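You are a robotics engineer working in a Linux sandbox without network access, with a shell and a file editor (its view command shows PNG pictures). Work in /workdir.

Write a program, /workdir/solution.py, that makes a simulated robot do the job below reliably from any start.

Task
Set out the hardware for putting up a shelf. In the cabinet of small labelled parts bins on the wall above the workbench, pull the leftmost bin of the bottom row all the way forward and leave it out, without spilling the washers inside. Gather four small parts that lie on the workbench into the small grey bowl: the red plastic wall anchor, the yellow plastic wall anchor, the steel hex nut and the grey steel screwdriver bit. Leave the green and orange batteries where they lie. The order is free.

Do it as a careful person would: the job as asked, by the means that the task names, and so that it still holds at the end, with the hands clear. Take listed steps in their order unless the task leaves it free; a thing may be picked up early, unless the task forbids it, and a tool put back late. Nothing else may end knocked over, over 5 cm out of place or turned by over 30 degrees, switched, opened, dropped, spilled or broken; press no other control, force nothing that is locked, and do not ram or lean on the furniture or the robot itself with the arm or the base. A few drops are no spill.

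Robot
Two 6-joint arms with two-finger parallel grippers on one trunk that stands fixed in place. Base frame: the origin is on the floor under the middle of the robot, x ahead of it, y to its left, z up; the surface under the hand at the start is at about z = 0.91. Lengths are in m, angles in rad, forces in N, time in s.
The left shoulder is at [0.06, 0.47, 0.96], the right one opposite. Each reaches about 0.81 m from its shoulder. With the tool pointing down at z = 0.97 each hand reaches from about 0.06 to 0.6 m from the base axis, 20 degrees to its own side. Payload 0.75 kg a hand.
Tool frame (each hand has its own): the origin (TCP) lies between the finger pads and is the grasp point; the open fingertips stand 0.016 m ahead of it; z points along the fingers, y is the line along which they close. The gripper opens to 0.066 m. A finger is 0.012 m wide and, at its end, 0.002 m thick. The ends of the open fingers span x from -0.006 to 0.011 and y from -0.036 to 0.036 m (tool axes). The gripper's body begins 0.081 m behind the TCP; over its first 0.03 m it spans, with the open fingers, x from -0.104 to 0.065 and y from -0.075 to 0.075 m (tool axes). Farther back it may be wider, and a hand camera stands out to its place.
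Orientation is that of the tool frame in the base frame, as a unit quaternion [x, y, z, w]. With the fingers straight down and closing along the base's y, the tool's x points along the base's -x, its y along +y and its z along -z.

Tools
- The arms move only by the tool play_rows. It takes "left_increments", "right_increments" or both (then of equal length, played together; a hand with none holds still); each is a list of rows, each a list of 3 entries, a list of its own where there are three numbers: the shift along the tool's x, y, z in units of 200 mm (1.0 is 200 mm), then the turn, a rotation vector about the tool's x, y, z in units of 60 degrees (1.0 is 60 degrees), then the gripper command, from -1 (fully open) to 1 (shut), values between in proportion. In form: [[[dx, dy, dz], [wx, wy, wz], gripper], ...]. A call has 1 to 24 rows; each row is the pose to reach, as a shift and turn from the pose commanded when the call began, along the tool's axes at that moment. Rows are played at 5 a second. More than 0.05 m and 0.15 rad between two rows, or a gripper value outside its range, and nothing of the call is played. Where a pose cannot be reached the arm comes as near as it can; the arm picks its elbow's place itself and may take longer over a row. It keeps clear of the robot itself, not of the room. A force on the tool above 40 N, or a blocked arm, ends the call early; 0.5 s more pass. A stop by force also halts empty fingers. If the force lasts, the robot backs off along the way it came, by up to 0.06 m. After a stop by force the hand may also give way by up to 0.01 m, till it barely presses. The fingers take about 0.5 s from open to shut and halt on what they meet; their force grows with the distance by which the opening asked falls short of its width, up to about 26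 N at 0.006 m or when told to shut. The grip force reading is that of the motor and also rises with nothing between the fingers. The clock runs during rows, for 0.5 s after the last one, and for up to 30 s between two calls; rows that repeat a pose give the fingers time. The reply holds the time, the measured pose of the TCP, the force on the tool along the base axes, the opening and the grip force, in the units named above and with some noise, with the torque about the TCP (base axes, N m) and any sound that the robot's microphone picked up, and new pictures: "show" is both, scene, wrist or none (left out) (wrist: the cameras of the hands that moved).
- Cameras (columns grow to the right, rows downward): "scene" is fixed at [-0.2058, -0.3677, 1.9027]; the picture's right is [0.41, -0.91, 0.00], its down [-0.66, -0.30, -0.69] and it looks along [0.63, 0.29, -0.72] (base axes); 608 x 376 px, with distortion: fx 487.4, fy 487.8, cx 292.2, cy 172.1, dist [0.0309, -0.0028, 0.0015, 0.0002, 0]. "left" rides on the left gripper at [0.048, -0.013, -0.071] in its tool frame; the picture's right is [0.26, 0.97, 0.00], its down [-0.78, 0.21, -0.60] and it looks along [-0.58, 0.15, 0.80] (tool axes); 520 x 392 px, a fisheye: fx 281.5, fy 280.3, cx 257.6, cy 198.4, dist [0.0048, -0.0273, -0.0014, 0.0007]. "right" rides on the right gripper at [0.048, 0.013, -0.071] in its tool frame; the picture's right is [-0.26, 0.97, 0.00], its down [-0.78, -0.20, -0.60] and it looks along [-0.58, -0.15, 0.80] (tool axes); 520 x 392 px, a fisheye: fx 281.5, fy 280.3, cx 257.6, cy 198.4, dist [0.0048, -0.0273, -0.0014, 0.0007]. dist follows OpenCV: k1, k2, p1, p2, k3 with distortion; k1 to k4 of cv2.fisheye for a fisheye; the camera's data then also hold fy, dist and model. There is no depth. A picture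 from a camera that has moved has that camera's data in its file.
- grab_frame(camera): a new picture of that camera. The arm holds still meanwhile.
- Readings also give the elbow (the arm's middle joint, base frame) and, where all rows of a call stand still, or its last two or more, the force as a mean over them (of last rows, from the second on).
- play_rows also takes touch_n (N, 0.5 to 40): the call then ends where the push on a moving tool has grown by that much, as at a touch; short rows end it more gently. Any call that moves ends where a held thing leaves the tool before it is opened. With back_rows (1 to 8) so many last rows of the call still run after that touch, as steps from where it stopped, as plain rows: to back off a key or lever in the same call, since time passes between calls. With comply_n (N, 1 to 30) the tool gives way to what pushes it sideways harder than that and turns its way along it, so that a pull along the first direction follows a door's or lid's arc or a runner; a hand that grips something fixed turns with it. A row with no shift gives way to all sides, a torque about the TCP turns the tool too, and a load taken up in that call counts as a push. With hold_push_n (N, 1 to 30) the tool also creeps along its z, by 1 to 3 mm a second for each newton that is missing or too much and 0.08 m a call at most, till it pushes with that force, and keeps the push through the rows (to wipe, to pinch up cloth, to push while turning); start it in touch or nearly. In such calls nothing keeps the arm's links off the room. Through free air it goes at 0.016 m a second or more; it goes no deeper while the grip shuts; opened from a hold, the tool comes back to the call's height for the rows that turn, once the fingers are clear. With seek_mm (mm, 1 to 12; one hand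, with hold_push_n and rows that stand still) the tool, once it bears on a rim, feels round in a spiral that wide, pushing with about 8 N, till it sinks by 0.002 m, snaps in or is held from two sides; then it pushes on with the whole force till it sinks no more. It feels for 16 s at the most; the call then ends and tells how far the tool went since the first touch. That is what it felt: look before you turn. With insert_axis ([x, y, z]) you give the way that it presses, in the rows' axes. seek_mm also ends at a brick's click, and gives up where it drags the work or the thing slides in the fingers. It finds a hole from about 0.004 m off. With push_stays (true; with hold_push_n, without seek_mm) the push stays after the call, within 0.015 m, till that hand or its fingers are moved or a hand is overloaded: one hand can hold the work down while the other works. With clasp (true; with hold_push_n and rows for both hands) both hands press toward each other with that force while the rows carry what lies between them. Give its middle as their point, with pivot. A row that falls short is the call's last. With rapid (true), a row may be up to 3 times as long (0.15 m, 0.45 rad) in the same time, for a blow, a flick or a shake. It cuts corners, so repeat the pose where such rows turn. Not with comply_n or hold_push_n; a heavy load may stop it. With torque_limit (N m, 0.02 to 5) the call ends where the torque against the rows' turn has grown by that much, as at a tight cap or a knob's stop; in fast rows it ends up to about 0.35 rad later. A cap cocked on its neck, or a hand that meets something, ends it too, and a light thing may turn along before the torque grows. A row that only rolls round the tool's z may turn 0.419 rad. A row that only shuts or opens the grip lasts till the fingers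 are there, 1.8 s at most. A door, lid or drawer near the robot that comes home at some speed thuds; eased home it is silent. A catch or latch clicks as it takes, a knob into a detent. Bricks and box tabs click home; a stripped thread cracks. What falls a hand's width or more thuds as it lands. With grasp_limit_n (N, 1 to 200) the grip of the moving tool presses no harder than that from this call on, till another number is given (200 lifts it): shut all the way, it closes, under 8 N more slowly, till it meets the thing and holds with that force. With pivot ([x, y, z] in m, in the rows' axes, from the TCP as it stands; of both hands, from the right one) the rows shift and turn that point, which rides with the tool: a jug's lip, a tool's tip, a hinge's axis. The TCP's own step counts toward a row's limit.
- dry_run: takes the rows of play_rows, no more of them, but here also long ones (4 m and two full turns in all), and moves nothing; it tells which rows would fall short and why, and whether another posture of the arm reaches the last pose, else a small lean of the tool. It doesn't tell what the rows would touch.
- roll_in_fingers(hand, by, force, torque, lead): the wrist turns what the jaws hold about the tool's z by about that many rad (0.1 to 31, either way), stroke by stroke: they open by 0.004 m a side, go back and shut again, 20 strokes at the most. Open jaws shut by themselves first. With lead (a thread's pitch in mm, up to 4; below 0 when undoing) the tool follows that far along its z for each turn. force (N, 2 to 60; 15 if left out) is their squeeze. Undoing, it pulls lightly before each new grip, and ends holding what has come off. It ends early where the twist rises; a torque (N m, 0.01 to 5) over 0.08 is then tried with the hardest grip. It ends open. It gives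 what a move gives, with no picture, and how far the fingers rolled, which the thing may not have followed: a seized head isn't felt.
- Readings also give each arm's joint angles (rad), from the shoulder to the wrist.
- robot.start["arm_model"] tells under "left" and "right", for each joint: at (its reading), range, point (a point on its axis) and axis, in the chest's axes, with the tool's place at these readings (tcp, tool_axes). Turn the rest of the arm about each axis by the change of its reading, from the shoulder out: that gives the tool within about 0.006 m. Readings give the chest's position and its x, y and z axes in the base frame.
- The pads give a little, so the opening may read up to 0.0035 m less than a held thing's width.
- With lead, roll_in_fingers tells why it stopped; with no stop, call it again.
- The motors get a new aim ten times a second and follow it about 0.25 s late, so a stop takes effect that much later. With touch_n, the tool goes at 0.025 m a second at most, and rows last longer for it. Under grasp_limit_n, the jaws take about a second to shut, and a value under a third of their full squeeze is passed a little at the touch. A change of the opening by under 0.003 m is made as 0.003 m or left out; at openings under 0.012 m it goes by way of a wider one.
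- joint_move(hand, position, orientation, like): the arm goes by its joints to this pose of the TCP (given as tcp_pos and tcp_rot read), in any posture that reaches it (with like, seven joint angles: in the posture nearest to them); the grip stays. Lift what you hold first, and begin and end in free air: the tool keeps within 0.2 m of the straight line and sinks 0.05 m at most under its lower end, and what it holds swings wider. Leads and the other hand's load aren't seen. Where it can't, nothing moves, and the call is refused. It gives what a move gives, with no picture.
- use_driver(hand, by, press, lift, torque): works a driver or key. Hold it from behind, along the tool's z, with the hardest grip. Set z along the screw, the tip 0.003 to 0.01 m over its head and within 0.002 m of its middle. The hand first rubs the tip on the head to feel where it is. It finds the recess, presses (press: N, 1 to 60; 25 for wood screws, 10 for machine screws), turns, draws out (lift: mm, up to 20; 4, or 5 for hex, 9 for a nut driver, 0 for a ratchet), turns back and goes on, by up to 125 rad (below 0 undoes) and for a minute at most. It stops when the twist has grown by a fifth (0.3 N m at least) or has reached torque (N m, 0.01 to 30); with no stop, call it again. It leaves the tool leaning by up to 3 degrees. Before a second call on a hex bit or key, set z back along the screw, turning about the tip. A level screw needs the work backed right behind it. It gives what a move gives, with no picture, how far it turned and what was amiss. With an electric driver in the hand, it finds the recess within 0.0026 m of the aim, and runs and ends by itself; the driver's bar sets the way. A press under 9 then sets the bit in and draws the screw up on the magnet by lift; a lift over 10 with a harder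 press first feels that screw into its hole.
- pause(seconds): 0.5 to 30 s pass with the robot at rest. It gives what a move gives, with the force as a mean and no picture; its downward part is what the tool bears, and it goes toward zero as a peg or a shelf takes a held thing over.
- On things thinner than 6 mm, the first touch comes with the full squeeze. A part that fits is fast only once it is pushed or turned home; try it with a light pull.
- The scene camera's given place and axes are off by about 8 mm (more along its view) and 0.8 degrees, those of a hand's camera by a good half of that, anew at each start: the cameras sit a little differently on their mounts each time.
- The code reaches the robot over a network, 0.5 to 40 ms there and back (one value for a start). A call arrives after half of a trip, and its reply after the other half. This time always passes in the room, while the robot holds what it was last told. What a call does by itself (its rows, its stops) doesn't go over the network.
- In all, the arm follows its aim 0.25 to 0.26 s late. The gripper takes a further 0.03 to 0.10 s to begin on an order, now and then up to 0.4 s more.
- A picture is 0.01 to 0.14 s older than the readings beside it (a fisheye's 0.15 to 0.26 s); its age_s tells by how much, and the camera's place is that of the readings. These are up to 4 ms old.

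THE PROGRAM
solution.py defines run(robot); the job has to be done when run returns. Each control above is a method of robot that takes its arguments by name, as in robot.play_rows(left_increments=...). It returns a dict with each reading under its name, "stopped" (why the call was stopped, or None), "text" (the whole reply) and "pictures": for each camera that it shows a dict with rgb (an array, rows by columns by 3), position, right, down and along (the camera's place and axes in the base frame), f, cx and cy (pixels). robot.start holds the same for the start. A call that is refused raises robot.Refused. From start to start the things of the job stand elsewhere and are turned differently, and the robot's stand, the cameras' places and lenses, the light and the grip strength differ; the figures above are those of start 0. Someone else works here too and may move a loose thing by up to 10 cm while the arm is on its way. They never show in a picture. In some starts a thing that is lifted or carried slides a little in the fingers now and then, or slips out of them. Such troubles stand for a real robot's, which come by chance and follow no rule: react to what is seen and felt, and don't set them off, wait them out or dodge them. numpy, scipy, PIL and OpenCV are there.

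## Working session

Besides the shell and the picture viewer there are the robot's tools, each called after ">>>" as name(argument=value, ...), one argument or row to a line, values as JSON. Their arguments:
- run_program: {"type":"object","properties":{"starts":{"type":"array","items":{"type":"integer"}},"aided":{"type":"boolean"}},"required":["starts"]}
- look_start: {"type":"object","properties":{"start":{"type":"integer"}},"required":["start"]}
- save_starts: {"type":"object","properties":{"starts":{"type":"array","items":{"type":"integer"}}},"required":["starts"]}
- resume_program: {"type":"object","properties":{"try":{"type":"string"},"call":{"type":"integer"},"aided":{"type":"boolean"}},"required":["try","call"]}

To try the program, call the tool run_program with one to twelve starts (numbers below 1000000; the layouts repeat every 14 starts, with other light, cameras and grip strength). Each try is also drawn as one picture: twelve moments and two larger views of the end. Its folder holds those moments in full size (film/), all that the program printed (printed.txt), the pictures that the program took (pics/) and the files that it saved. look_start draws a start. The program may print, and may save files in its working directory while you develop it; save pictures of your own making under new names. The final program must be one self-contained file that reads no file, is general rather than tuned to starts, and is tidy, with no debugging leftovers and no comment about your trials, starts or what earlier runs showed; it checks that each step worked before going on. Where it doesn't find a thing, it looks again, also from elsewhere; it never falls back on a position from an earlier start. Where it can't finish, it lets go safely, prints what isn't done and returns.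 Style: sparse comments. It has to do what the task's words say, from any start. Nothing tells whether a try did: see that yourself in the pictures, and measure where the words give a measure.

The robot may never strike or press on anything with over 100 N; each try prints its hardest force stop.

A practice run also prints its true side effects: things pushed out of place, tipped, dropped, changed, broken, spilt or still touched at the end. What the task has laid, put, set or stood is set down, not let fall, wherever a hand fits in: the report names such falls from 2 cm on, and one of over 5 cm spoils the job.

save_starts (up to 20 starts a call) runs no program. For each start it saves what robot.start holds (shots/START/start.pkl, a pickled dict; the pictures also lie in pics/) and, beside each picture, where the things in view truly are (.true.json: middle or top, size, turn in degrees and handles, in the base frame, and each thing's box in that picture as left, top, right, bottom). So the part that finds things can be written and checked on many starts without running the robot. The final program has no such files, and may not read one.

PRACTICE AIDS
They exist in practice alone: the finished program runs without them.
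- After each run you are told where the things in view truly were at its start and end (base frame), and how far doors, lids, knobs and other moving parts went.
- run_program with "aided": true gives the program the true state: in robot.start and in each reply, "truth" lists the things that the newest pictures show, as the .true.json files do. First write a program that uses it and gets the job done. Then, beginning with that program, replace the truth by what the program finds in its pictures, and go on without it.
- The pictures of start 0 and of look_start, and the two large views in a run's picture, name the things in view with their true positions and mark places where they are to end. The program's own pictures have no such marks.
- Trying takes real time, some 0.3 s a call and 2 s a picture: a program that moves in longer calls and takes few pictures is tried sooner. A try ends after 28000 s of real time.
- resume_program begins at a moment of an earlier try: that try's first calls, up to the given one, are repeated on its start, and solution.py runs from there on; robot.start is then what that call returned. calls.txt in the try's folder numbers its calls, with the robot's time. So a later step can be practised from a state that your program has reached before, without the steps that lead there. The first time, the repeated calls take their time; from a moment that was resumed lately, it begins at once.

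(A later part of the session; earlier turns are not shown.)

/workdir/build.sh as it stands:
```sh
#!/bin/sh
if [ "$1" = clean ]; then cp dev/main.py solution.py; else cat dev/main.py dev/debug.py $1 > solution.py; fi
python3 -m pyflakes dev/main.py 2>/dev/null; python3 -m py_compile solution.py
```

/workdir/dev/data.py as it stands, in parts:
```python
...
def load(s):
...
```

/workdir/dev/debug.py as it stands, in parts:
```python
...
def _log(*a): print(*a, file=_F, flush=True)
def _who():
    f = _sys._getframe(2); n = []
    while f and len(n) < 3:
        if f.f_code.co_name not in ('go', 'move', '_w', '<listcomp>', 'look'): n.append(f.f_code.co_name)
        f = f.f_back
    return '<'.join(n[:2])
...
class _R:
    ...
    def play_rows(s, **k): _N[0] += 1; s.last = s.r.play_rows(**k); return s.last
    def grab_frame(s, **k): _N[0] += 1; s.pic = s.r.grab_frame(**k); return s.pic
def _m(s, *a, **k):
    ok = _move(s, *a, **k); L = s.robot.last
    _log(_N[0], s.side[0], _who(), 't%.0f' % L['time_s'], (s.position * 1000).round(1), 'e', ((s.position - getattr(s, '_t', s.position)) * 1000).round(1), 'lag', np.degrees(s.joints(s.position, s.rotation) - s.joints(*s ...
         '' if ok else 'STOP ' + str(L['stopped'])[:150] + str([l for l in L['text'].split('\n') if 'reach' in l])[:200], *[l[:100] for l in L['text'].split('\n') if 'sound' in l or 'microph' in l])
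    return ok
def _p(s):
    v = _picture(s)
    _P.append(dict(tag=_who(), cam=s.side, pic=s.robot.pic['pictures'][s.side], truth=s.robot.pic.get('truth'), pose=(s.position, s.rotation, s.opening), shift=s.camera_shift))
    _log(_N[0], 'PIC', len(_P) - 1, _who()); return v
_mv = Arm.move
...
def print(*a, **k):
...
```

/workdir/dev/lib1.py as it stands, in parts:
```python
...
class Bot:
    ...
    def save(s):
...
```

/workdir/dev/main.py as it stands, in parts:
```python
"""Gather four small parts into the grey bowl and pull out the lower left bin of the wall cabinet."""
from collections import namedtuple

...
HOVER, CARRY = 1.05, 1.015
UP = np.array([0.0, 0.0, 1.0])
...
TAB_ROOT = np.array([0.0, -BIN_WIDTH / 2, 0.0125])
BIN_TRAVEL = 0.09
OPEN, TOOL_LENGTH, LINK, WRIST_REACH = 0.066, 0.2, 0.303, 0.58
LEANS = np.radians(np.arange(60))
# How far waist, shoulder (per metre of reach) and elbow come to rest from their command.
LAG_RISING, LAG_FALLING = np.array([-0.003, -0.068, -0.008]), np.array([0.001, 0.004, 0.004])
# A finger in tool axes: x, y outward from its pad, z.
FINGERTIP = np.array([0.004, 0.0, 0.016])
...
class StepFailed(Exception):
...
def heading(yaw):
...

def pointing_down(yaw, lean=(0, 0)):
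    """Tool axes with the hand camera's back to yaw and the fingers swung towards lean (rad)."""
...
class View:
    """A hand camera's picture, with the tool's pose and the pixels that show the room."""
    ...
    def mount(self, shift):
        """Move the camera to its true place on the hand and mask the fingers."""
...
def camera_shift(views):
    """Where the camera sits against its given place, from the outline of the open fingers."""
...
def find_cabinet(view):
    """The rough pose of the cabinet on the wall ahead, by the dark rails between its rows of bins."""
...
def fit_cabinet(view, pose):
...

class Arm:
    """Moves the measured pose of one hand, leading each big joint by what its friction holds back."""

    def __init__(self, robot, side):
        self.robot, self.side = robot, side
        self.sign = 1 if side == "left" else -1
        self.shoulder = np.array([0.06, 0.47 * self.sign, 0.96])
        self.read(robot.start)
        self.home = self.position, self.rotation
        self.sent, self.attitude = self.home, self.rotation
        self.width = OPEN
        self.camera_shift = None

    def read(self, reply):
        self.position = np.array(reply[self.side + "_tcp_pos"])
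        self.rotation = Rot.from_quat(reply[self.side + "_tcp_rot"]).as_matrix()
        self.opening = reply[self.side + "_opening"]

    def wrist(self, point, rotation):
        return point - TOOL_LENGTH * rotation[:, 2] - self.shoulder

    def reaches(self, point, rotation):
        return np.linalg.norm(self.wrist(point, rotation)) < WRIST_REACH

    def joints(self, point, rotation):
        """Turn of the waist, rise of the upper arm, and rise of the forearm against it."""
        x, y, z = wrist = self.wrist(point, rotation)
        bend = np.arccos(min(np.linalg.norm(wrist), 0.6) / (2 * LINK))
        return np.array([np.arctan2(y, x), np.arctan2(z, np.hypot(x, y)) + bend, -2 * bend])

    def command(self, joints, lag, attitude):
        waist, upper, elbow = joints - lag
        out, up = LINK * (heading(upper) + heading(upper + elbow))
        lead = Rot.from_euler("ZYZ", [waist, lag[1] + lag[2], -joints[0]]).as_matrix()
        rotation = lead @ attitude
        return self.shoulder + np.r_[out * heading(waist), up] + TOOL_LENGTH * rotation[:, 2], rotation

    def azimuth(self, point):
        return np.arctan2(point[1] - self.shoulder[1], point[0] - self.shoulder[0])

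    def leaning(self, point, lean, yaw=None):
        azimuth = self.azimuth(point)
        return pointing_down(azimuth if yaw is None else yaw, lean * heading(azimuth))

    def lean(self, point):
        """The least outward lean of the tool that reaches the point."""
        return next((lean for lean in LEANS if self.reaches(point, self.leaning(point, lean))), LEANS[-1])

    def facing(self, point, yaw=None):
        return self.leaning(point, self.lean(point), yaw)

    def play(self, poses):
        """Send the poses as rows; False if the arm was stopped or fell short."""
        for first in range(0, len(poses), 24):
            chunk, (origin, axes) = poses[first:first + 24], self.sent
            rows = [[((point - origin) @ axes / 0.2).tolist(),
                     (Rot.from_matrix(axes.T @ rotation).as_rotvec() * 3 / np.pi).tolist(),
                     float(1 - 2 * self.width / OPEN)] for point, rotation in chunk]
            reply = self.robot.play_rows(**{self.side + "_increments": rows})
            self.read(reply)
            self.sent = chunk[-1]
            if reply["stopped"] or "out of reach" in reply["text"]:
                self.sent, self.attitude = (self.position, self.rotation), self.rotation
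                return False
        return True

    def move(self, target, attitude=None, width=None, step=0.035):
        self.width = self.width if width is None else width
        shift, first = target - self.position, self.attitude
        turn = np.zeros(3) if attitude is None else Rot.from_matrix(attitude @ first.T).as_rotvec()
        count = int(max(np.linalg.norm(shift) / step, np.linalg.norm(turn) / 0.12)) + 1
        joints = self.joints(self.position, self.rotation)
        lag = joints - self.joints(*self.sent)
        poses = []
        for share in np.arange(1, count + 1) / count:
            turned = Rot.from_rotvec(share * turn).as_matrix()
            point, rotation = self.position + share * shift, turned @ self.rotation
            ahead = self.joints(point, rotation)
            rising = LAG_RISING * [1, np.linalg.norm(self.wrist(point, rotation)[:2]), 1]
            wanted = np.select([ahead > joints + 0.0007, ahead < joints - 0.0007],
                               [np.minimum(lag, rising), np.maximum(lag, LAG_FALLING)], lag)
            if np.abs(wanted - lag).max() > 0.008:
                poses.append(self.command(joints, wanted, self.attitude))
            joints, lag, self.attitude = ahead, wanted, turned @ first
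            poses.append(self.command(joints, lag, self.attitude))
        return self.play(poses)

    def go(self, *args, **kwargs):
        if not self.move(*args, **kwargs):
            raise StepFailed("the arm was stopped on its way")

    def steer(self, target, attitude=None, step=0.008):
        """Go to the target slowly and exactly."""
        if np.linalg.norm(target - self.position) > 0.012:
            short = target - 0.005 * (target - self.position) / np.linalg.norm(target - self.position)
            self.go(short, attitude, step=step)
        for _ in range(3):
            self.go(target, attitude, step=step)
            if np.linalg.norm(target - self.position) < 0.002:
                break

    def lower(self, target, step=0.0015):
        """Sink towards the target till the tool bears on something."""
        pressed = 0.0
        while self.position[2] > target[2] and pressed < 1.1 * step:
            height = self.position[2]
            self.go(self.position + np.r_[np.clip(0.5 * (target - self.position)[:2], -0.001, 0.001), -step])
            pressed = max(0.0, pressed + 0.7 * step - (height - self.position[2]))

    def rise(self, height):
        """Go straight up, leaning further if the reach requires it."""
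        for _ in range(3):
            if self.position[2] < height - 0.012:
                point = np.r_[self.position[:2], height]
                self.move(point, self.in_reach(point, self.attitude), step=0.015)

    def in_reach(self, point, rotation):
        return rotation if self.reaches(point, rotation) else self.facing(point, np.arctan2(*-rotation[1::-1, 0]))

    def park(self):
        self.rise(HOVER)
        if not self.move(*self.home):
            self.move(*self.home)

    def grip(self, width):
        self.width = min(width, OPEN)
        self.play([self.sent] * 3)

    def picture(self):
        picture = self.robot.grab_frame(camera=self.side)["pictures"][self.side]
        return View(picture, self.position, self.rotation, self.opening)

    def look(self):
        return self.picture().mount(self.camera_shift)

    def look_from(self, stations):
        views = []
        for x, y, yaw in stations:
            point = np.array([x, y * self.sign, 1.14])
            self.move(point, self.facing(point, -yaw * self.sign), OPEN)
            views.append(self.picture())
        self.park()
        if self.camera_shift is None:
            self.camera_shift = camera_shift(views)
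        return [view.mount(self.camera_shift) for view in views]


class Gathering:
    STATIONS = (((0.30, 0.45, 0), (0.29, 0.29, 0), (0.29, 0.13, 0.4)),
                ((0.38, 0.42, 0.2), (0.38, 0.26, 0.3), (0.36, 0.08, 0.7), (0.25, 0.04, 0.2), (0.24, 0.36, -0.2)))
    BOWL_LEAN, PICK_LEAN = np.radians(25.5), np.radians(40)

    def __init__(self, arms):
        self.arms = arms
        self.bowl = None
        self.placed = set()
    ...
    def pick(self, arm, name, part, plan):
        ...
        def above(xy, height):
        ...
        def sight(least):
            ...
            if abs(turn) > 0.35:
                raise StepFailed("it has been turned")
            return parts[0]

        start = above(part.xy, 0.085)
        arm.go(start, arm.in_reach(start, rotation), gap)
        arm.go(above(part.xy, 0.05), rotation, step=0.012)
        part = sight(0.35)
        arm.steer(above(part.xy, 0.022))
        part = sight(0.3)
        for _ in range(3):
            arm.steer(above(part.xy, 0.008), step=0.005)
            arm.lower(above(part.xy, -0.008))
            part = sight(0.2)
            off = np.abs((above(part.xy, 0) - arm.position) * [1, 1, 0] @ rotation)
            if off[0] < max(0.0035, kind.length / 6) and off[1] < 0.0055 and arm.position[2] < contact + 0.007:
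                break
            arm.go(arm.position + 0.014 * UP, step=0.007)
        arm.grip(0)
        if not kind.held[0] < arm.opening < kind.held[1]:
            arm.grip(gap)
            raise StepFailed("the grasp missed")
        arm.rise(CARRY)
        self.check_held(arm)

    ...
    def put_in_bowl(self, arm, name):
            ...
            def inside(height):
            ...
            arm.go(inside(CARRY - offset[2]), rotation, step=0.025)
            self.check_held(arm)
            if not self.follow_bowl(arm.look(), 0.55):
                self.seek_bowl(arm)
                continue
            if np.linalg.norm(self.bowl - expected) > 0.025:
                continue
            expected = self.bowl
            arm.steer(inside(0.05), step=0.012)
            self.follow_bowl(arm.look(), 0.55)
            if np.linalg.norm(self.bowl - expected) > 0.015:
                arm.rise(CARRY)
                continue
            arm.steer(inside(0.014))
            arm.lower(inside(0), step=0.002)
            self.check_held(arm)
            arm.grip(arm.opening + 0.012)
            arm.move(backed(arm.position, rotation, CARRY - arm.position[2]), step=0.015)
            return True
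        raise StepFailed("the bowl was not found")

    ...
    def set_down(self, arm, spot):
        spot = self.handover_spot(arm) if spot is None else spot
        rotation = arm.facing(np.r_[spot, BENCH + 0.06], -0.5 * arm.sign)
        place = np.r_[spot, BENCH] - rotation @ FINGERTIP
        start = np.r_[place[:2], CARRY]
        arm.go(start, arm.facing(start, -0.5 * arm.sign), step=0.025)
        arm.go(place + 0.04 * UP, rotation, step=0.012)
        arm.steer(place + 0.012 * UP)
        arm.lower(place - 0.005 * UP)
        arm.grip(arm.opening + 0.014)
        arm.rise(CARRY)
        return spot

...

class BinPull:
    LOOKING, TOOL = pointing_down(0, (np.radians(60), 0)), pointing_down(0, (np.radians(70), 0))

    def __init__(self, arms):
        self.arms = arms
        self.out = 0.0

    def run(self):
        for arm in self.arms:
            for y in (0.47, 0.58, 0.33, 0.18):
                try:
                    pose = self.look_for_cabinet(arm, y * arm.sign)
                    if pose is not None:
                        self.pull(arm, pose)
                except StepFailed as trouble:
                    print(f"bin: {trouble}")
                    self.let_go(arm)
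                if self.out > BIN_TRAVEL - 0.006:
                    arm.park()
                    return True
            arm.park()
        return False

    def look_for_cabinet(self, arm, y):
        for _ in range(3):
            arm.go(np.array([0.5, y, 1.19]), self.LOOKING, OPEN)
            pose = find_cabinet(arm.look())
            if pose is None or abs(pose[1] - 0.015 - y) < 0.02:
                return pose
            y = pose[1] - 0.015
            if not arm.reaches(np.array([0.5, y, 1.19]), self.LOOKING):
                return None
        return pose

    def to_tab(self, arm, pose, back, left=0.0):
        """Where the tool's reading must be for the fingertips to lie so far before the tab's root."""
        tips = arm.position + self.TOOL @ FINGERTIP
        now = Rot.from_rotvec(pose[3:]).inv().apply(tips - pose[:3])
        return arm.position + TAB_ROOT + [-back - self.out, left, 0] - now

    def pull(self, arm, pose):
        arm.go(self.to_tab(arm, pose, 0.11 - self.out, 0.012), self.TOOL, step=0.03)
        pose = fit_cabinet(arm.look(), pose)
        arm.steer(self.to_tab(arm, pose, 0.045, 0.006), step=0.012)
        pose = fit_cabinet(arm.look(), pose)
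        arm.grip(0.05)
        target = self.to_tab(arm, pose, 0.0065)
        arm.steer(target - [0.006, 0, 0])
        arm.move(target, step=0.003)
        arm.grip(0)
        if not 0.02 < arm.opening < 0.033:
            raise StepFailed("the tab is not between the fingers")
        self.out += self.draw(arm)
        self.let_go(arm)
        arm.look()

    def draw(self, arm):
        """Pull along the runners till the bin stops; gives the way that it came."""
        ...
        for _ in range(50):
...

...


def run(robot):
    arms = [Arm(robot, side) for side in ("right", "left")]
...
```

```bash
cd /workdir && grep -E "pull|draw|let_go" runs/008_start3/log.txt | sed -e 's/ op / /' | cut -c1-135; python3 -c "
import pickle, numpy as np
from PIL import Image
P=pickle.load(open('runs/008_start3/log.pkl','rb'))
ims=[p['pic']['rgb'] for p in P[-4:]]
Image.fromarray(np.vstack([np.hstack(ims[:2]),np.hstack(ims[2:])])).save('v/a.png')
"
```

```text
183 r pull<run t211 [ 657.3 -392.8 1162.4] e [ 0.1  1.1 -5.3] lag [ 0.3  0.1 -0.8] F [-16  -4  -4] 0.0659 
184 PIC 38 pull<run
185 r steer<pull t213 [ 716.6 -410.2 1155.1] e [ 2.  -0.9  1.6] lag [ 0.2  0.  -0.7] F [-21  -5  -7] 0.0659 
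186 r steer<pull t214 [ 719.5 -411.7 1149.8] e [ 0.2 -1.  -3. ] lag [ 0.1  0.1 -0.8] F [-22  -1  -6] 0.0659 
187 r steer<pull t215 [ 720.7 -410.3 1155.5] e [1.4 0.4 2.7] lag [-0.3 -0.1 -0.3] F [-22  -4  -8] 0.0659 
188 r steer<pull t216 [ 720. -410. 1145.] e [ 0.7  0.7 -7.8] lag [-0.1 -2.2 -0.1] F [26  4  6] 0.0659 
189 PIC 39 pull<run
190 r grip<pull t217 [ 719.5 -408.8 1145.3] e [ 0.2  1.9 -7.5] lag [-0.1 -2.1 -0.2] F [20  3  3] 0.0499 
191 r steer<pull t219 [ 740.3 -417.3 1151.5] e [ 2.8  0.7 -1.3] lag [ 0.1 -0.3 -0.1] F [-24  -3 -10] 0.0499 
192 r steer<pull t220 [ 743.2 -420.6 1151.9] e [ 1.6 -0.5 -2.7] lag [ 0.  -0.1 -0.4] F [-26  -2  -9] 0.0499 
193 r steer<pull t221 [ 743.  -421.  1157.4] e [ 1.4 -0.9  2.8] lag [-0.2 -2.3  0.5] F [-5 -2 -7] 0.0499 
194 r steer<pull t221 [ 742.6 -419.3 1151.7] e [ 1.   0.8 -2.9] lag [-0.2 -2.7  0.9] F [27  3  6] 0.0499 
195 r pull<run t222 [ 749.1 -418.5 1152.7] e [ 1.5  1.6 -1.9] lag [ 0.3 -0.1 -0.3] F [-30  -3 -10] 0.0499 
196 r grip<pull t224 [ 749.3 -420.4 1152.9] e [ 1.7 -0.3 -1.7] lag [ 0.2 -0.2  0.1] F [-31  -6  -5] 0.0273 
197 r draw<pull t225 [ 749.  -420.5 1153.2] e [ 1.7 -0.1  0.3] lag [ 0.1 -2.4  0.9] F [30  5  9] 0.0273 
198 r draw<pull t226 [ 747.  -420.4 1153.3] e [0.  0.  0.3] lag [ 0.1 -2.4  1.2] F [29  4  7] 0.0273 
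199 r draw<pull t226 [ 744.5 -420.5 1153.1] e [-0.5 -0.1  0. ] lag [ 0.1 -2.3  0.9] F [29  4  9] 0.0273 
200 r draw<pull t228 [ 732.2 -420.1 1153.1] e [-0.3  0.4  0.1] lag [ 0.1 -2.2  0.7] F [27  3  9] 0.0273 
201 r draw<pull t229 [ 719.9 -419.9 1153.1] e [-0.3  0.4  0.1] lag [ 0.1 -2.1  0.6] F [25  2  8] 0.0273 
202 r draw<pull t230 [ 707.9 -419.7 1153. ] e [0.  0.5 0. ] lag [ 0.2 -2.1  0.6] F [23  2  7] 0.0273 
203 r draw<pull t232 [ 696.2 -419.7 1153. ] e [0.3 0.4 0. ] lag [ 0.1 -2.2  0.8] F [23  2  6] 0.0273 
204 r draw<pull t233 [ 683.8 -419.6 1153.1] e [-0.4  0.5  0.1] lag [ 0.3 -2.1  0.7] F [23  3  7] 0.0273 
205 r draw<pull t234 [ 670.7 -419.6 1152.9] e [-1.1  0.4 -0.1] lag [ 0.3 -2.   0.5] F [21  4  6] 0.0273 
206 r draw<pull t235 [ 668.3 -419.7 1152.8] e [-0.4  0.3 -0.1] lag [ 0.3 -1.8  0.2] F [20  5  6] 0.0273 
207 r draw<pull t236 [ 667.9 -419.7 1152.9] e [1.6 0.4 0.1] lag [ 0.3 -2.2  0.7] F [21  7  5] 0.0273 
208 r draw<pull t237 [ 665.3 -419.6 1152.9] e [-0.6  0.5  0. ] lag [ 0.3 -2.1  0.6] F [20  5  6] 0.0273 
209 r draw<pull t237 [ 663.1 -419.6 1152.9] e [-0.2  0.4  0. ] lag [ 0.4 -2.   0.5] F [21  5  7] 0.0273 
210 r draw<pull t238 [ 660.7 -420.  1152.7] e [-0.4  0.  -0.2] lag [ 0.3 -1.9  0.3] F [21  7  5] 0.0273 
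211 r draw<pull t239 [ 659.2 -419.6 1152.9] e [0.5 0.6 0.1] lag [ 0.4 -2.1  0.5] F [22  5  6] 0.0273 
212 r draw<pull t240 [ 658.7 -419.4 1153.1] e [1.5 0.6 0.2] lag [ 0.6 -2.3  0.8] F [29  5  6] 0.0273 
213 r draw<pull t240 [ 658.3 -419.4 1152.9] e [ 1.6  0.5 -0.1] lag [ 0.6 -2.6  0.8] F [37  9  6] 0.0273 
214 r grip<let_go t242 [ 655.4 -425.2 1153.9] e [-1.3 -5.3  0.9] lag [ 0.2 -2.   0.5] F [18  4  3] 0.0503 
215 r let_go<pull t243 [ 625.  -423.9 1156.7] e [-0.4  1.3 -0.2] lag [-0.  -2.   0.7] F [19  3  4] 0.0503 
216 r let_go<pull t245 [ 497.5 -424.1 1196. ] e [-2.5 -0.2  6. ] lag [-0.  -1.3  0.7] F [13  2  6] 0.0659 
217 PIC 40 pull<run
```

View /workdir/v/a.png

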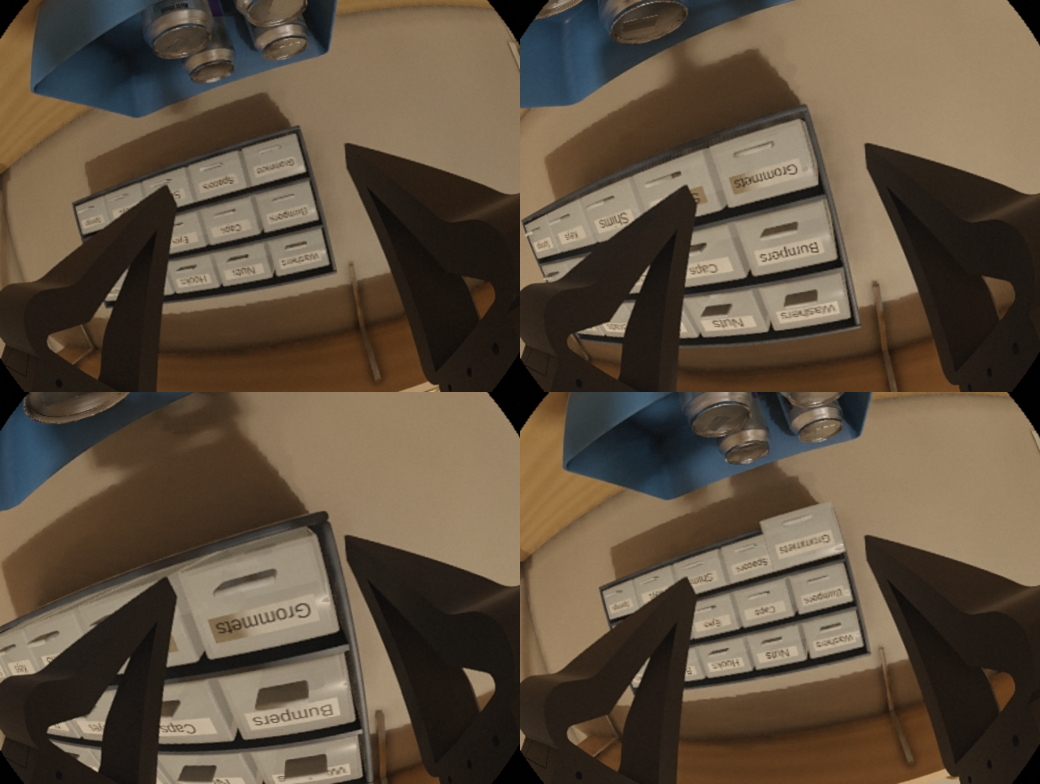

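```bash
cd /workdir && cp dev/main.py dev/main_v1.py && python3 - <<'EOF'
import re
s = open('dev/main.py').read()
a, b = s.index('class Arm:'), s.index('class Gathering:')
s = s[:a] + '''class Arm:
    """Moves the measured pose of one hand, leading each big joint by what its friction holds back."""

    def __init__(self, robot, side):
        self.robot, self.side = robot, side
        self.sign = 1 if side == "left" else -1
        self.shoulder = np.array([0.06, 0.47 * self.sign, 0.96])
        self.read(robot.start)
        self.home = self.position, self.rotation
        self.lead = np.zeros(3)
        self.width = OPEN
        self.camera_shift = None

    def read(self, reply):
        self.position = np.array(reply[self.side + "_tcp_pos"])
        self.rotation = Rot.from_quat(reply[self.side + "_tcp_rot"]).as_matrix()
        self.force = np.array(reply[self.side + "_contact_force"])
        self.opening = reply[self.side + "_opening"]

    def wrist(self, point, rotation):
        return point - TOOL_LENGTH * rotation[:, 2] - self.shoulder

    def reaches(self, point, rotation, margin=0.0):
        return np.linalg.norm(self.wrist(point, rotation)) < WRIST_REACH - margin

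    def joints(self, point, rotation):
        """Turn of the waist, rise of the upper arm, and rise of the forearm against it."""
        x, y, z = wrist = self.wrist(point, rotation)
        bend = np.arccos(min(np.linalg.norm(wrist), 0.6) / (2 * LINK))
        return np.array([np.arctan2(y, x), np.arctan2(z, np.hypot(x, y)) + bend, -2 * bend])

    def forearm(self):
        """The forearm's axes: along it, along the elbow's axis, and upward across it."""
        waist, upper, elbow = self.joints(self.position, self.rotation)
        return Rot.from_euler("ZY", [waist, -upper - elbow]).as_matrix().T

    def command(self, joints, rotation):
        waist, upper, elbow = joints + self.lead
        out, up = LINK * (heading(upper) + heading(upper + elbow))
        rotation = Rot.from_euler("ZYZ", [waist, -self.lead[1:].sum(), -joints[0]]).as_matrix() @ rotation
        return self.shoulder + np.r_[out * heading(waist), up] + TOOL_LENGTH * rotation[:, 2], rotation

    def azimuth(self, point):
        return np.arctan2(point[1] - self.shoulder[1], point[0] - self.shoulder[0])

    def leaning(self, point, lean, yaw=None):
        azimuth = self.azimuth(point)
        return pointing_down(azimuth if yaw is None else yaw, lean * heading(azimuth))

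    def lean(self, point):
        """The least outward lean of the tool that reaches the point."""
        return next((lean for lean in LEANS if self.reaches(point, self.leaning(point, lean))), LEANS[-1])

    def facing(self, point, yaw=None):
        return self.leaning(point, self.lean(point), yaw)

    def in_reach(self, point, rotation):
        return rotation if self.reaches(point, rotation) else self.facing(point, np.arctan2(*-rotation[1::-1, 0]))

    def play(self, poses):
        """Go on from the first pose through the others; False if the arm was stopped."""
        for first in range(0, len(poses) - 1, 24):
            origin, axes = poses[first]
            rows = [[((point - origin) @ axes / 0.2).tolist(),
                     (Rot.from_matrix(axes.T @ rotation).as_rotvec() * 3 / np.pi).tolist(),
                     float(1 - 2 * self.width / OPEN)] for point, rotation in poses[first + 1:first + 25]]
            reply = self.robot.play_rows(**{self.side + "_increments": rows})
            self.read(reply)
            if reply["stopped"]:
                self.lead = np.zeros(3)
                return False
        return True

    def move(self, target, rotation=None, width=None, step=0.035, shoulder=True):
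        self.width = self.width if width is None else width
        shift = target - self.position
        turn = np.zeros(3) if rotation is None else Rot.from_matrix(rotation @ self.rotation.T).as_rotvec()
        count = int(max(np.linalg.norm(shift) / step, np.linalg.norm(turn) / 0.12)) + 1
        joints, rotation = self.joints(self.position, self.rotation), self.rotation
        poses = [self.command(joints, rotation)]
        for share in np.arange(1, count + 1) / count:
            point, turned = self.position + share * shift, Rot.from_rotvec(share * turn).as_matrix() @ self.rotation
            ahead = self.joints(point, turned)
            if not shoulder:
                ahead[1:] = joints[1], ahead[1] + ahead[2] - joints[1]
            play = PLAY * [1, np.linalg.norm(self.wrist(point, turned)[:2]), 1]
            lead = np.where(np.abs(ahead - joints) > 0.0005, np.sign(ahead - joints) * play, self.lead * [1, shoulder, 1])
            if np.abs(lead - self.lead).max() > 0.008:
                for self.lead in np.linspace(self.lead, lead, 3)[1:]:
                    poses.append(self.command(joints, rotation))
            joints, rotation, self.lead = ahead, turned, lead
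            poses.append(self.command(joints, rotation))
        return self.play(poses)

    def go(self, *args, **kwargs):
        if not self.move(*args, **kwargs):
            raise StepFailed("the arm was stopped on its way")

    def nudge(self, target):
        """A short, exact move. The shoulder, which has most play, rests; the tool leans a little instead."""
        along, axis, _ = self.forearm()
        swing = (target - self.position) @ along / (TOOL_LENGTH * np.cross(axis, self.rotation[:, 2]) @ along)
        self.go(target, Rot.from_rotvec(swing * axis).as_matrix() @ self.rotation, step=0.005, shoulder=False)

    def lower(self, target):
        """Sink to the target, or till the tool bears on something, and ease off again."""
        stalled = 0.0
        while self.position[2] > target[2] + 0.0005:
            before, step = self.position, 0.0018
            self.nudge(before + np.r_[np.clip(0.7 * (target - before)[:2], -0.002, 0.002), -step])
            stalled = max(0.0, stalled + 0.7 * step - (before - self.position)[2])
            if stalled > (0.0005 if self.force @ self.forearm()[2] > 11 else 0.006):
                self.nudge(self.position + 0.0004 * UP)
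                break

    def rise(self, height):
        """Go straight up, leaning further if the reach requires it."""
        for _ in range(3):
            if self.position[2] < height - 0.012:
                point = np.r_[self.position[:2], height]
                self.move(point, self.in_reach(point, self.rotation), step=0.015)

    def park(self):
        self.rise(HOVER)
        if not self.move(*self.home):
            self.move(*self.home)

    def grip(self, width):
        self.width = min(width, OPEN)
        self.play([self.home] * 4)

    def picture(self):
        time.sleep(0.25)
        picture = self.robot.grab_frame(camera=self.side)["pictures"][self.side]
        return View(picture, self.position, self.rotation, self.opening)

    def look(self):
        return self.picture().mount(self.camera_shift)

    def look_from(self, stations):
        views = []
        for x, y, yaw in stations:
            point = np.array([x, y * self.sign, 1.14])
            self.move(point, self.facing(point, -yaw * self.sign), OPEN)
            views.append(self.picture())
        self.park()
        if self.camera_shift is None:
            self.camera_shift = camera_shift(views)
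        return [view.mount(self.camera_shift) for view in views]


''' + s[b:]
s = s.replace('from collections import namedtuple', 'import time\nfrom collections import namedtuple')
s = s.replace('''# How far waist, shoulder (per metre of reach) and elbow come to rest from their command.
LAG_RISING, LAG_FALLING = np.array([-0.003, -0.068, -0.008]), np.array([0.001, 0.004, 0.004])
''', '''# How far waist, shoulder (per metre of reach) and elbow trail their command.
PLAY = np.array([0.002, 0.044, 0.007])
''')
s = s.replace('''        arm.steer(above(part.xy, 0.022))
        part = sight(0.3)
        for _ in range(3):
            arm.steer(above(part.xy, 0.008), step=0.005)
''', '''        arm.go(above(part.xy, 0.024), rotation, step=0.008)
        part = sight(0.3)
        for _ in range(3):
            arm.nudge(above(part.xy, 0.014))
            arm.nudge(above(part.xy, 0.008))
''')
s = s.replace("arm.go(arm.position + 0.014 * UP, step=0.007)", "arm.nudge(arm.position + 0.018 * UP)")
s = s.replace("arm.steer(inside(0.05), step=0.012)", "arm.go(inside(0.05), rotation, step=0.012)")
s = s.replace('''            arm.steer(inside(0.014))
            arm.lower(inside(0), step=0.002)
''', '''            arm.go(inside(0.02), rotation, step=0.008)
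            arm.nudge(inside(0.008))
            arm.lower(inside(0))
''')
s = s.replace('''        arm.go(place + 0.04 * UP, rotation, step=0.012)
        arm.steer(place + 0.012 * UP)
''', '''        arm.go(place + 0.024 * UP, rotation, step=0.012)
        arm.nudge(place + 0.012 * UP)
''')
a, b = s.index('class BinPull:'), s.index('def run(robot):')
s = s[:a] + '''class BinPull:
    LOOKING = pointing_down(0, (np.radians(60), 0))
    TOOLS = [pointing_down(0, (tilt, 0)) for tilt in np.radians(np.arange(70, 80))]

    def __init__(self, arms):
        self.arms = arms
        self.out = 0.0

    def run(self):
        for arm in self.arms:
            pulled = any(self.try_from(arm, y * arm.sign) for y in (0.47, 0.58, 0.33, 0.18))
            arm.park()
            if pulled:
                return True
        return False

    def try_from(self, arm, y):
        for _ in range(3):
            try:
                pose = self.look_for_cabinet(arm, y)
                if pose is None:
                    break
                self.draw(arm, self.take_tab(arm, pose))
                self.let_go(arm)
                return True
            except StepFailed as trouble:
                print(f"bin: {trouble}")
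                self.let_go(arm)
        return False

    def look_for_cabinet(self, arm, y):
        for _ in range(3):
            arm.go(np.array([0.5, y, 1.19]), self.LOOKING, OPEN)
            pose = find_cabinet(arm.look())
            if pose is None or abs(pose[1] - 0.015 - y) < 0.02:
                return pose
            y = pose[1] - 0.015
            if not arm.reaches(np.array([0.5, y, 1.19]), self.LOOKING):
                return None
        return pose

    def take_tab(self, arm, pose):
        """Grip the tab by its sides, moving only forward; gives the tool's x for the shut bin."""
        tab = pose[:3] + TAB_ROOT + [-0.025, 0, 0.015]
        tool = next((tool for tool in self.TOOLS if arm.reaches(tab, tool, 0.02)), self.TOOLS[-1])

        def before_tab(back, left=0.0):
            tips = Rot.from_rotvec(pose[3:]).inv().apply(arm.position + tool @ FINGERTIP - pose[:3])
            return arm.position + TAB_ROOT + [-back - self.out, left, 0] - tips

        arm.go(before_tab(max(0.11 - self.out, 0.06), 0.012), tool, step=0.03)
        pose = fit_cabinet(arm.look(), pose)
        arm.go(before_tab(0.045, 0.006), tool, step=0.012)
        pose = fit_cabinet(arm.look(), pose)
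        target = before_tab(0.0065)
        for back in (0.02, 0.01, 0.004, 0):
            if (target - arm.position)[0] > back + 0.0015:
                arm.move(target - [back, 0, 0], tool, 0.05, step=0.004)
        arm.grip(0)
        if not 0.02 < arm.opening < 0.033:
            raise StepFailed("the tab is not between the fingers")
        return arm.position[0] + self.out

    def draw(self, arm, shut):
        """Pull along the runners till the bin comes to its stop."""
        strain = 0.0
        for _ in range(50):
            before = arm.position[0]
            left = BIN_TRAVEL - (shut - before)
            self.out = max(self.out, shut - before - 0.01)
            if strain > (0.0012 if left < 0.006 else 0.008):
                break
            step = 0.012 if 0.018 < left < BIN_TRAVEL - 0.003 else 0.002
            moved = arm.move(arm.position - [step, 0, 0], step=0.004)
            strain = max(0.0, strain + 0.6 * step - (before - arm.position[0])) if moved else 0.0
            if arm.opening < 0.02:
                raise StepFailed("the tab slipped from the fingers")
        if shut - arm.position[0] < BIN_TRAVEL - 0.006:
            raise StepFailed("it does not come all the way")

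    def let_go(self, arm):
        arm.grip(0.05)
        arm.move(arm.position + [-0.03, 0, 0.003], step=0.008)
        arm.move(np.array([0.5, arm.position[1], 1.19]), self.LOOKING, OPEN, step=0.02)


''' + s[b:]
open('dev/main.py', 'w').write(s)
d = open('dev/debug.py').read()
d = d.replace("'lag', np.degrees(s.joints(s.position, s.rotation) - s.joints(*s.sent)).round(1), 'F', np.round(L[s.side + '_contact_force']).astype(int), 'op', s.opening,",
              "'L', np.sign(s.lead).astype(int), 'lean %.0f d%.0f' % (np.degrees(np.arccos(min(1, -s.rotation[2, 2]))), 1000 * np.linalg.norm(s.wrist(s.position, s.rotation))), 'F', np.round(s.forearm() @ s.force).astype(int), s.opening,")
d = d.replace("'' if ok else 'STOP ' + str(L['stopped'])[:150] + str([l for l in L['text'].split('\\n') if 'reach' in l])[:200],", "'' if ok else 'STOP ' + str(L['stopped'])[:150], *['SHORT ' + l[:150] for l in L['text'].split('\\n') if 'reach' in l],")
d = d.replace("_log(_N[0], 'PIC', len(_P) - 1, _who()); return v", "_log(_N[0], 'PIC', len(_P) - 1, _who(), list(s.robot.pic) if len(_P) == 1 else ''); return v")
d = d.replace("('go', 'move', '_w', '<listcomp>', 'look')", "('go', 'move', '_w', '<listcomp>', 'look', 'nudge')")
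open('dev/debug.py', 'w').write(d)
EOF
grep -n "steer\|attitude\|\.sent" dev/main.py dev/debug.py; ./build.sh; awk 'length>120' dev/main.py
```

```text
            lead = np.where(np.abs(ahead - joints) > 0.0005, np.sign(ahead - joints) * play, self.lead * [1, shoulder, 1])
```

```bash
cd /workdir && python3 - <<'EOF'
s = open('dev/main.py').read()
s = s.replace('''    def command(self, joints, rotation):
        waist, upper, elbow = joints + self.lead
''', '''    def command(self, joints, lead, rotation):
        waist, upper, elbow = joints + lead
''').replace('-self.lead[1:].sum()', '-lead[1] - lead[2]')
s = s.replace('poses = [self.command(joints, rotation)]', 'poses = [self.command(joints, self.lead, rotation)]')
s = s.replace('''            lead = np.where(np.abs(ahead - joints) > 0.0005, np.sign(ahead - joints) * play, self.lead * [1, shoulder, 1])
            if np.abs(lead - self.lead).max() > 0.008:
                for self.lead in np.linspace(self.lead, lead, 3)[1:]:
                    poses.append(self.command(joints, rotation))
            joints, rotation, self.lead = ahead, turned, lead
            poses.append(self.command(joints, rotation))
''', '''            moving = np.abs(ahead - joints) > 0.0005
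            lead = np.where(moving, np.sign(ahead - joints) * play, self.lead * [1, shoulder, 1])
            if np.abs(lead - self.lead).max() > 0.008:
                poses += [self.command(joints, part, rotation) for part in ((self.lead + lead) / 2, lead)]
            joints, self.lead, rotation = ahead, lead, turned
            poses.append(self.command(joints, lead, rotation))
''')
s = s.replace('''                self.lead = np.zeros(3)
                return False''', '''                self.lead = np.array([0, -abs(self.lead[1]), 0])
                return False''')
open('dev/main.py', 'w').write(s)
EOF
./build.sh
```

```text
(no output)
```

>>> run_program(
  starts=[13],
)

```text
start 13: the program ran to its end; ended at 488 s after 373 calls; force stops 24, the hardest at 45 N; side effects: none; picture: runs/010_start13/film.png
truly, at the start (base frame, m): grommets drawer middle [0.826, -0.574, 1.146], slid to 0.0 (shut 0.0, open 0.09); wall anchor middle [0.372, -0.007, 0.914], turned -94.0 degrees; small bowl middle [0.376, -0.16, 0.937], turned 167.0 degrees; wall anchor middle [0.353, 0.219, 0.914], turned -55.0 degrees; hex nut middle [0.357, -0.287, 0.914], turned 117.0 degrees; driver bit middle [0.411, -0.269, 0.914], turned 138.0 degrees; dehydrator dial middle [0.528, 0.48, 1.12], turned to 0.0 degrees (shut 0.0, open 120.0); left bracket screw head middle [0.38, -0.75, 0.97], turned to 0.0 degrees (shut 0.0, open 360.0); AA battery middle [0.471, -0.28, 0.917], turned -66.0 degrees; top drying tray middle [0.642, 0.58, 1.029], slid to 0.0 (shut 0.0, open 0.2); empty can middle [0.635, -0.52, 0.975], turned -110.0 degrees; AA battery middle [0.519, -0.241, 0.917], turned 147.0 degrees; middle drying tray middle [0.642, 0.58, 0.967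], slid to 0.0 (shut 0.0, open 0.2); empty can middle [0.635, -0.61, 0.975], turned 30.0 degrees; food dehydrator middle [0.685, 0.58, 1.01], turned -90.0 degrees; bottom drying tray middle [0.642, 0.58, 0.905], slid to 0.0 (shut 0.0, open 0.2)
truly, at the end (base frame, m): grommets drawer middle [0.736, -0.574, 1.146], slid to 0.09 (shut 0.0, open 0.09); wall anchor middle [0.373, -0.161, 0.928], turned -40.0 degrees; small bowl middle [0.376, -0.16, 0.937], turned 167.0 degrees; wall anchor middle [0.373, -0.156, 0.921], turned 137.0 degrees; hex nut middle [0.382, -0.172, 0.921], turned 134.0 degrees; driver bit middle [0.364, -0.153, 0.92], turned 136.0 degrees; dehydrator dial middle [0.528, 0.48, 1.12], turned to 0.0 degrees (shut 0.0, open 120.0); left bracket screw head middle [0.38, -0.75, 0.97], turned to 0.0 degrees (shut 0.0, open 360.0); AA battery middle [0.471, -0.28, 0.917], turned -66.0 degrees; top drying tray middle [0.642, 0.58, 1.029], slid to 0.0 (shut 0.0, open 0.2); empty can middle [0.635, -0.52, 0.975], turned -110.0 degrees; AA battery middle [0.519, -0.241, 0.917], turned 147.0 degrees; middle drying tray middle [0.642, 0.58, 0.967], slid to 0.0 (shut 0.0, open 0.2); empty can middle [0.635, -0.61, 0.975], turned 30.0 degrees; food dehydrator middle [0.685, 0.58, 1.01], turned -90.0 degrees; bottom drying tray middle [0.642, 0.58, 0.905], slid to 0.0 (shut 0.0, open 0.2)
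truly, parts that move: grommets drawer slides from 0 (shut) to 90 (open) mm: 0 at the start, 0 to 90 on the way, 90 at the end; dehydrator dial turns from 0 (shut) to 120 (open) degrees: 0 at the start, 0 to 0 on the way, 0 at the end; left bracket screw head turns from 0 (shut) to 360 (open) degrees: 0 at the start, 0 to 0 on the way, 0 at the end; top drying tray slides from 0 (shut) to 200 (open) mm: 0 at the start, 0 to 0 on the way, 0 at the end; middle drying tray slides from 0 (shut) to 200 (open) mm: 0 at the start, 0 to 0 on the way, 0 at the end; bottom drying tray slides from 0 (shut) to 200 (open) mm: 0 at the start, 0 to 0 on the way, 0 at the end; middle bracket screw head turns from 0 (shut) to 360 (open) degrees: 0 at the start, 0 to 0 on the way, 0 at the end; test key slides from 0 (shut) to 2 (open) mm: -0 at the start, -0 to -0 on the way, -0 at the end
bin: the tab is not between the fingers
bin: the bins could not be made out
bin: the bins could not be made out
bin: the tab is not between the fingers
bin: the tab is not between the fingers
Done: the four parts are in the bowl and the bin is out.
```

```bash
cd /workdir && grep -E "take_tab|draw|let_go|PRINT|find_cab|fit_ed" runs/010_start13/log.txt | sed -e 's/stopped in row//; s/(right hand): the force on the tool passed its limit//; s/<try_from//' | cut -c1-175 | sed -n '3,22p'; echo ...;  grep -E "draw" runs/010_start13/log.txt | sed -e 's/stopped in row//; s/(right hand): the force on the tool passed its limit//; s/<try_from//' | cut -c1-150 | sed -n '1,30p'; grep -m1 PIC runs/010_start13/log.txt
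```

```text
    find_cabinet [ 0.7611 -0.5396  1.1195  0.0436  0.      0.    ]
    find_cabinet [ 0.7806 -0.5429  1.1309  0.0436  0.      0.    ]
245 r take_tab t331 [ 655.3 -569.7 1143.1] e [-0.4 -0.4 -7. ] L [ 1 -1  1] lean 78 d469 F [-13  -1  -3] 0.066 
246 PIC 63 take_tab 
    fit_edges [ 0.7556 -0.5436  1.1275  0.0461  0.0482 -0.0082] hit 15.4 of 18.8
247 r take_tab t332 [ 697.5 -573.6 1148.7] e [ 1.8 -0.4 -1.2] L [ 1 -1  1] lean 79 d506 F [-14  -1  -2] 0.066 
248 PIC 64 take_tab 
    fit_edges [ 0.757  -0.5434  1.1268  0.0434  0.0504 -0.0014] hit 15.3 of 17.5
249 r take_tab t334 [ 718.2 -582.1 1147.2] e [ 2.  -2.2 -0.1] L [-1 -1  1] lean 79 d526 F [-16   3  -2] 0.0499 
250 r take_tab t336 [ 726.8 -580.1 1147.2] e [ 0.6 -0.2 -0.1] L [ 1 -1  1] lean 79 d533 F [-16   1  -2] 0.0499 
251 r take_tab t336 [ 731.8 -579.9 1147.8] e [-0.4  0.   0.5] L [ 1 -1  1] lean 79 d538 F [-18   2  -2] 0.0499 
252 r take_tab t337 [ 736.  -579.4 1146.5] e [-0.2  0.5 -0.8] L [ 1 -1  1] lean 79 d541 F [-18   2  -2] 0.0499 
253 r grip<take_tab t339 [ 736.5 -577.5 1146.6] e [ 0.3  2.4 -0.7] L [ 1 -1  1] lean 79 d542 F [-21   3  -3] 0.0 
PRINT bin: the tab is not between the fingers
254 r grip<let_go t340 [ 736.8 -563.8 1146.1] e [ 0.6 16.1 -1.2] L [ 0 -1  0] lean 78 d542 F [-16   0  -1] 0.0496 STOP  2  at 45 N (the readings are from after the stop); the 
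255 r let_go t341 [ 704.  -562.3 1156.7] e [-2.8  1.5  7.6] L [-1  1 -1] lean 79 d515 F [20 -1  1] 0.0505 
256 r let_go t344 [ 498.8 -563.7 1194.6] e [-1.2 -1.4  4.6] L [-1  1 -1] lean 61 d434 F [13  1  4] 0.0654 
    find_cabinet [ 0.7597 -0.5398  1.1197  0.0436  0.      0.    ]
    find_cabinet [ 0.7765 -0.5428  1.1304  0.0436  0.      0.    ]
261 r take_tab t351 [ 653.4 -568.2 1143.8] e [ 1.8  1.  -5.6] L [ 1 -1  1] lean 78 d467 F [-13  -2  -3] 0.0654 
...
320 r draw t428 [ 751.9 -578.3 1144.6] e [ 0.7 -0.1  0. ] L [-1  1 -1] lean 79 d554 F [23 -2  0] 0.0273 
321 r draw t428 [ 748.7 -578.1 1144.7] e [-1.2  0.2  0.1] L [-1  1 -1] lean 79 d552 F [24 -3  0] 0.0273 
322 r draw t430 [ 734.2 -578.1 1145.3] e [-2.5  0.   0.6] L [-1  1 -1] lean 79 d539 F [22 -2  1] 0.0273 
323 r draw t431 [ 722.4 -578.1 1145.6] e [0.2 0.  0.3] L [-1  1 -1] lean 79 d529 F [21 -1  1] 0.0273 
324 r draw t432 [ 711.1 -577.8 1145.8] e [0.7 0.3 0.2] L [-1  1 -1] lean 79 d519 F [20 -2  1] 0.0273 
325 r draw t434 [ 698.9 -577.9 1146.3] e [-0.2 -0.1  0.5] L [-1  1 -1] lean 79 d508 F [19 -1  0] 0.0273 
326 r draw t435 [ 687.7 -577.6 1146.6] e [0.8 0.3 0.3] L [-1  1 -1] lean 79 d498 F [19 -1  2] 0.0273 
327 r draw t436 [ 674.7 -577.9 1147.2] e [-1.  -0.3  0.6] L [-1  1 -1] lean 79 d487 F [19  1  2] 0.0273 
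328 r draw t437 [ 672.5 -577.9 1147.1] e [-0.2  0.  -0.1] L [-1  1 -1] lean 79 d485 F [18  1  3] 0.0273 
329 r draw t438 [ 670.7 -577.9 1147. ] e [ 0.2  0.  -0.1] L [-1  1 -1] lean 79 d483 F [19  2  2] 0.0273 
330 r draw t438 [ 668.9 -577.7 1147.2] e [0.2 0.2 0.2] L [-1  1 -1] lean 79 d482 F [19  1  3] 0.0273 
331 r draw t439 [ 667.3 -577.8 1147.2] e [ 0.4 -0.1  0. ] L [-1  1 -1] lean 79 d480 F [20  1  3] 0.0273 
332 r draw t440 [ 664.8 -577.8 1147.3] e [-0.5  0.   0.1] L [-1  1 -1] lean 79 d478 F [17  1  3] 0.0273 
333 r draw t441 [ 663.4 -577.9 1147.2] e [ 0.6 -0.1 -0.1] L [-1  1 -1] lean 79 d477 F [25  3  6] 0.0273 
334 r draw t441 [ 662.9 -577.9 1147.5] e [1.5 0.  0.3] L [-1  1 -1] lean 80 d476 F [36  4  7] 0.0273 
335 r draw t442 [ 662.9 -577.6 1147.9] e [2.  0.3 0.4] L [ 0 -1  0] lean 80 d476 F [5 1 0] 0.0276 STOP  1  at 40 N (the readings are from after the st
336 r draw t443 [ 662.9 -577.8 1147.8] e [ 2.  -0.2 -0.1] L [-1  1 -1] lean 80 d476 F [35  3  4] 0.0273 
337 r draw t444 [ 662.9 -577.6 1147.9] e [2.  0.2 0.1] L [ 0 -1  0] lean 80 d476 F [7 1 1] 0.0273 STOP  1  at 40 N (the readings are from after the st
338 r draw t446 [ 662.5 -577.7 1147.9] e [ 1.6 -0.1  0. ] L [ 0 -1  0] lean 80 d475 F [ 6  0 -1] 0.0276 STOP  3  at 40 N (the readings are from after 
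339 r draw t447 [ 662.4 -577.8 1147.7] e [ 1.9 -0.1 -0.2] L [-1  1 -1] lean 80 d476 F [28  5 -1] 0.0273 
340 r draw t448 [ 662.2 -577.5 1147.8] e [1.8 0.3 0.1] L [ 0 -1  0] lean 80 d475 F [7 0 1] 0.0276 STOP  1  at 40 N (the readings are from after the st
341 r draw t449 [ 662.2 -577.6 1147.6] e [ 2.  -0.1 -0.2] L [-1  1 -1] lean 80 d476 F [30  3  2] 0.0273 
342 r draw t450 [ 661.5 -577.5 1147.6] e [1.3 0.1 0. ] L [ 0 -1  0] lean 80 d475 F [5 1 1] 0.0276 STOP  1  at 40 N (the readings are from after the st
343 r draw t451 [ 661.2 -577.6 1147.6] e [ 1.7 -0.1  0. ] L [-1  1 -1] lean 80 d475 F [39  2  3] 0.0276 
344 r draw t452 [ 661.2 -577.5 1147.6] e [2.  0.1 0. ] L [ 0 -1  0] lean 80 d474 F [8 1 1] 0.0276 STOP  1  at 40 N (the readings are from after the st
345 r draw t453 [ 661.1 -577.7 1147.5] e [ 1.9 -0.2 -0.1] L [-1  1 -1] lean 80 d474 F [38  5  2] 0.0276 
346 r draw t454 [ 660.7 -577.6 1147.6] e [1.6 0.1 0.1] L [ 0 -1  0] lean 80 d474 F [4 1 0] 0.0276 STOP  1  at 40 N (the readings are from after the st
347 r draw t455 [ 660.7 -577.8 1147.5] e [ 2.  -0.2 -0.1] L [-1  1 -1] lean 80 d473 F [36  3  4] 0.0276 
348 r draw t456 [ 660.6 -577.7 1147.7] e [1.9 0.1 0.2] L [ 0 -1  0] lean 80 d473 F [8 1 1] 0.0276 STOP  1  at 40 N (the readings are from after the st
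349 r draw t457 [ 660.2 -577.8 1147.6] e [ 1.6 -0.1 -0.1] L [-1  1 -1] lean 80 d473 F [38  4  4] 0.0276 
2 PIC 0 look_from<survey ['stopped', 'text', 'taken', 'pictures']
```

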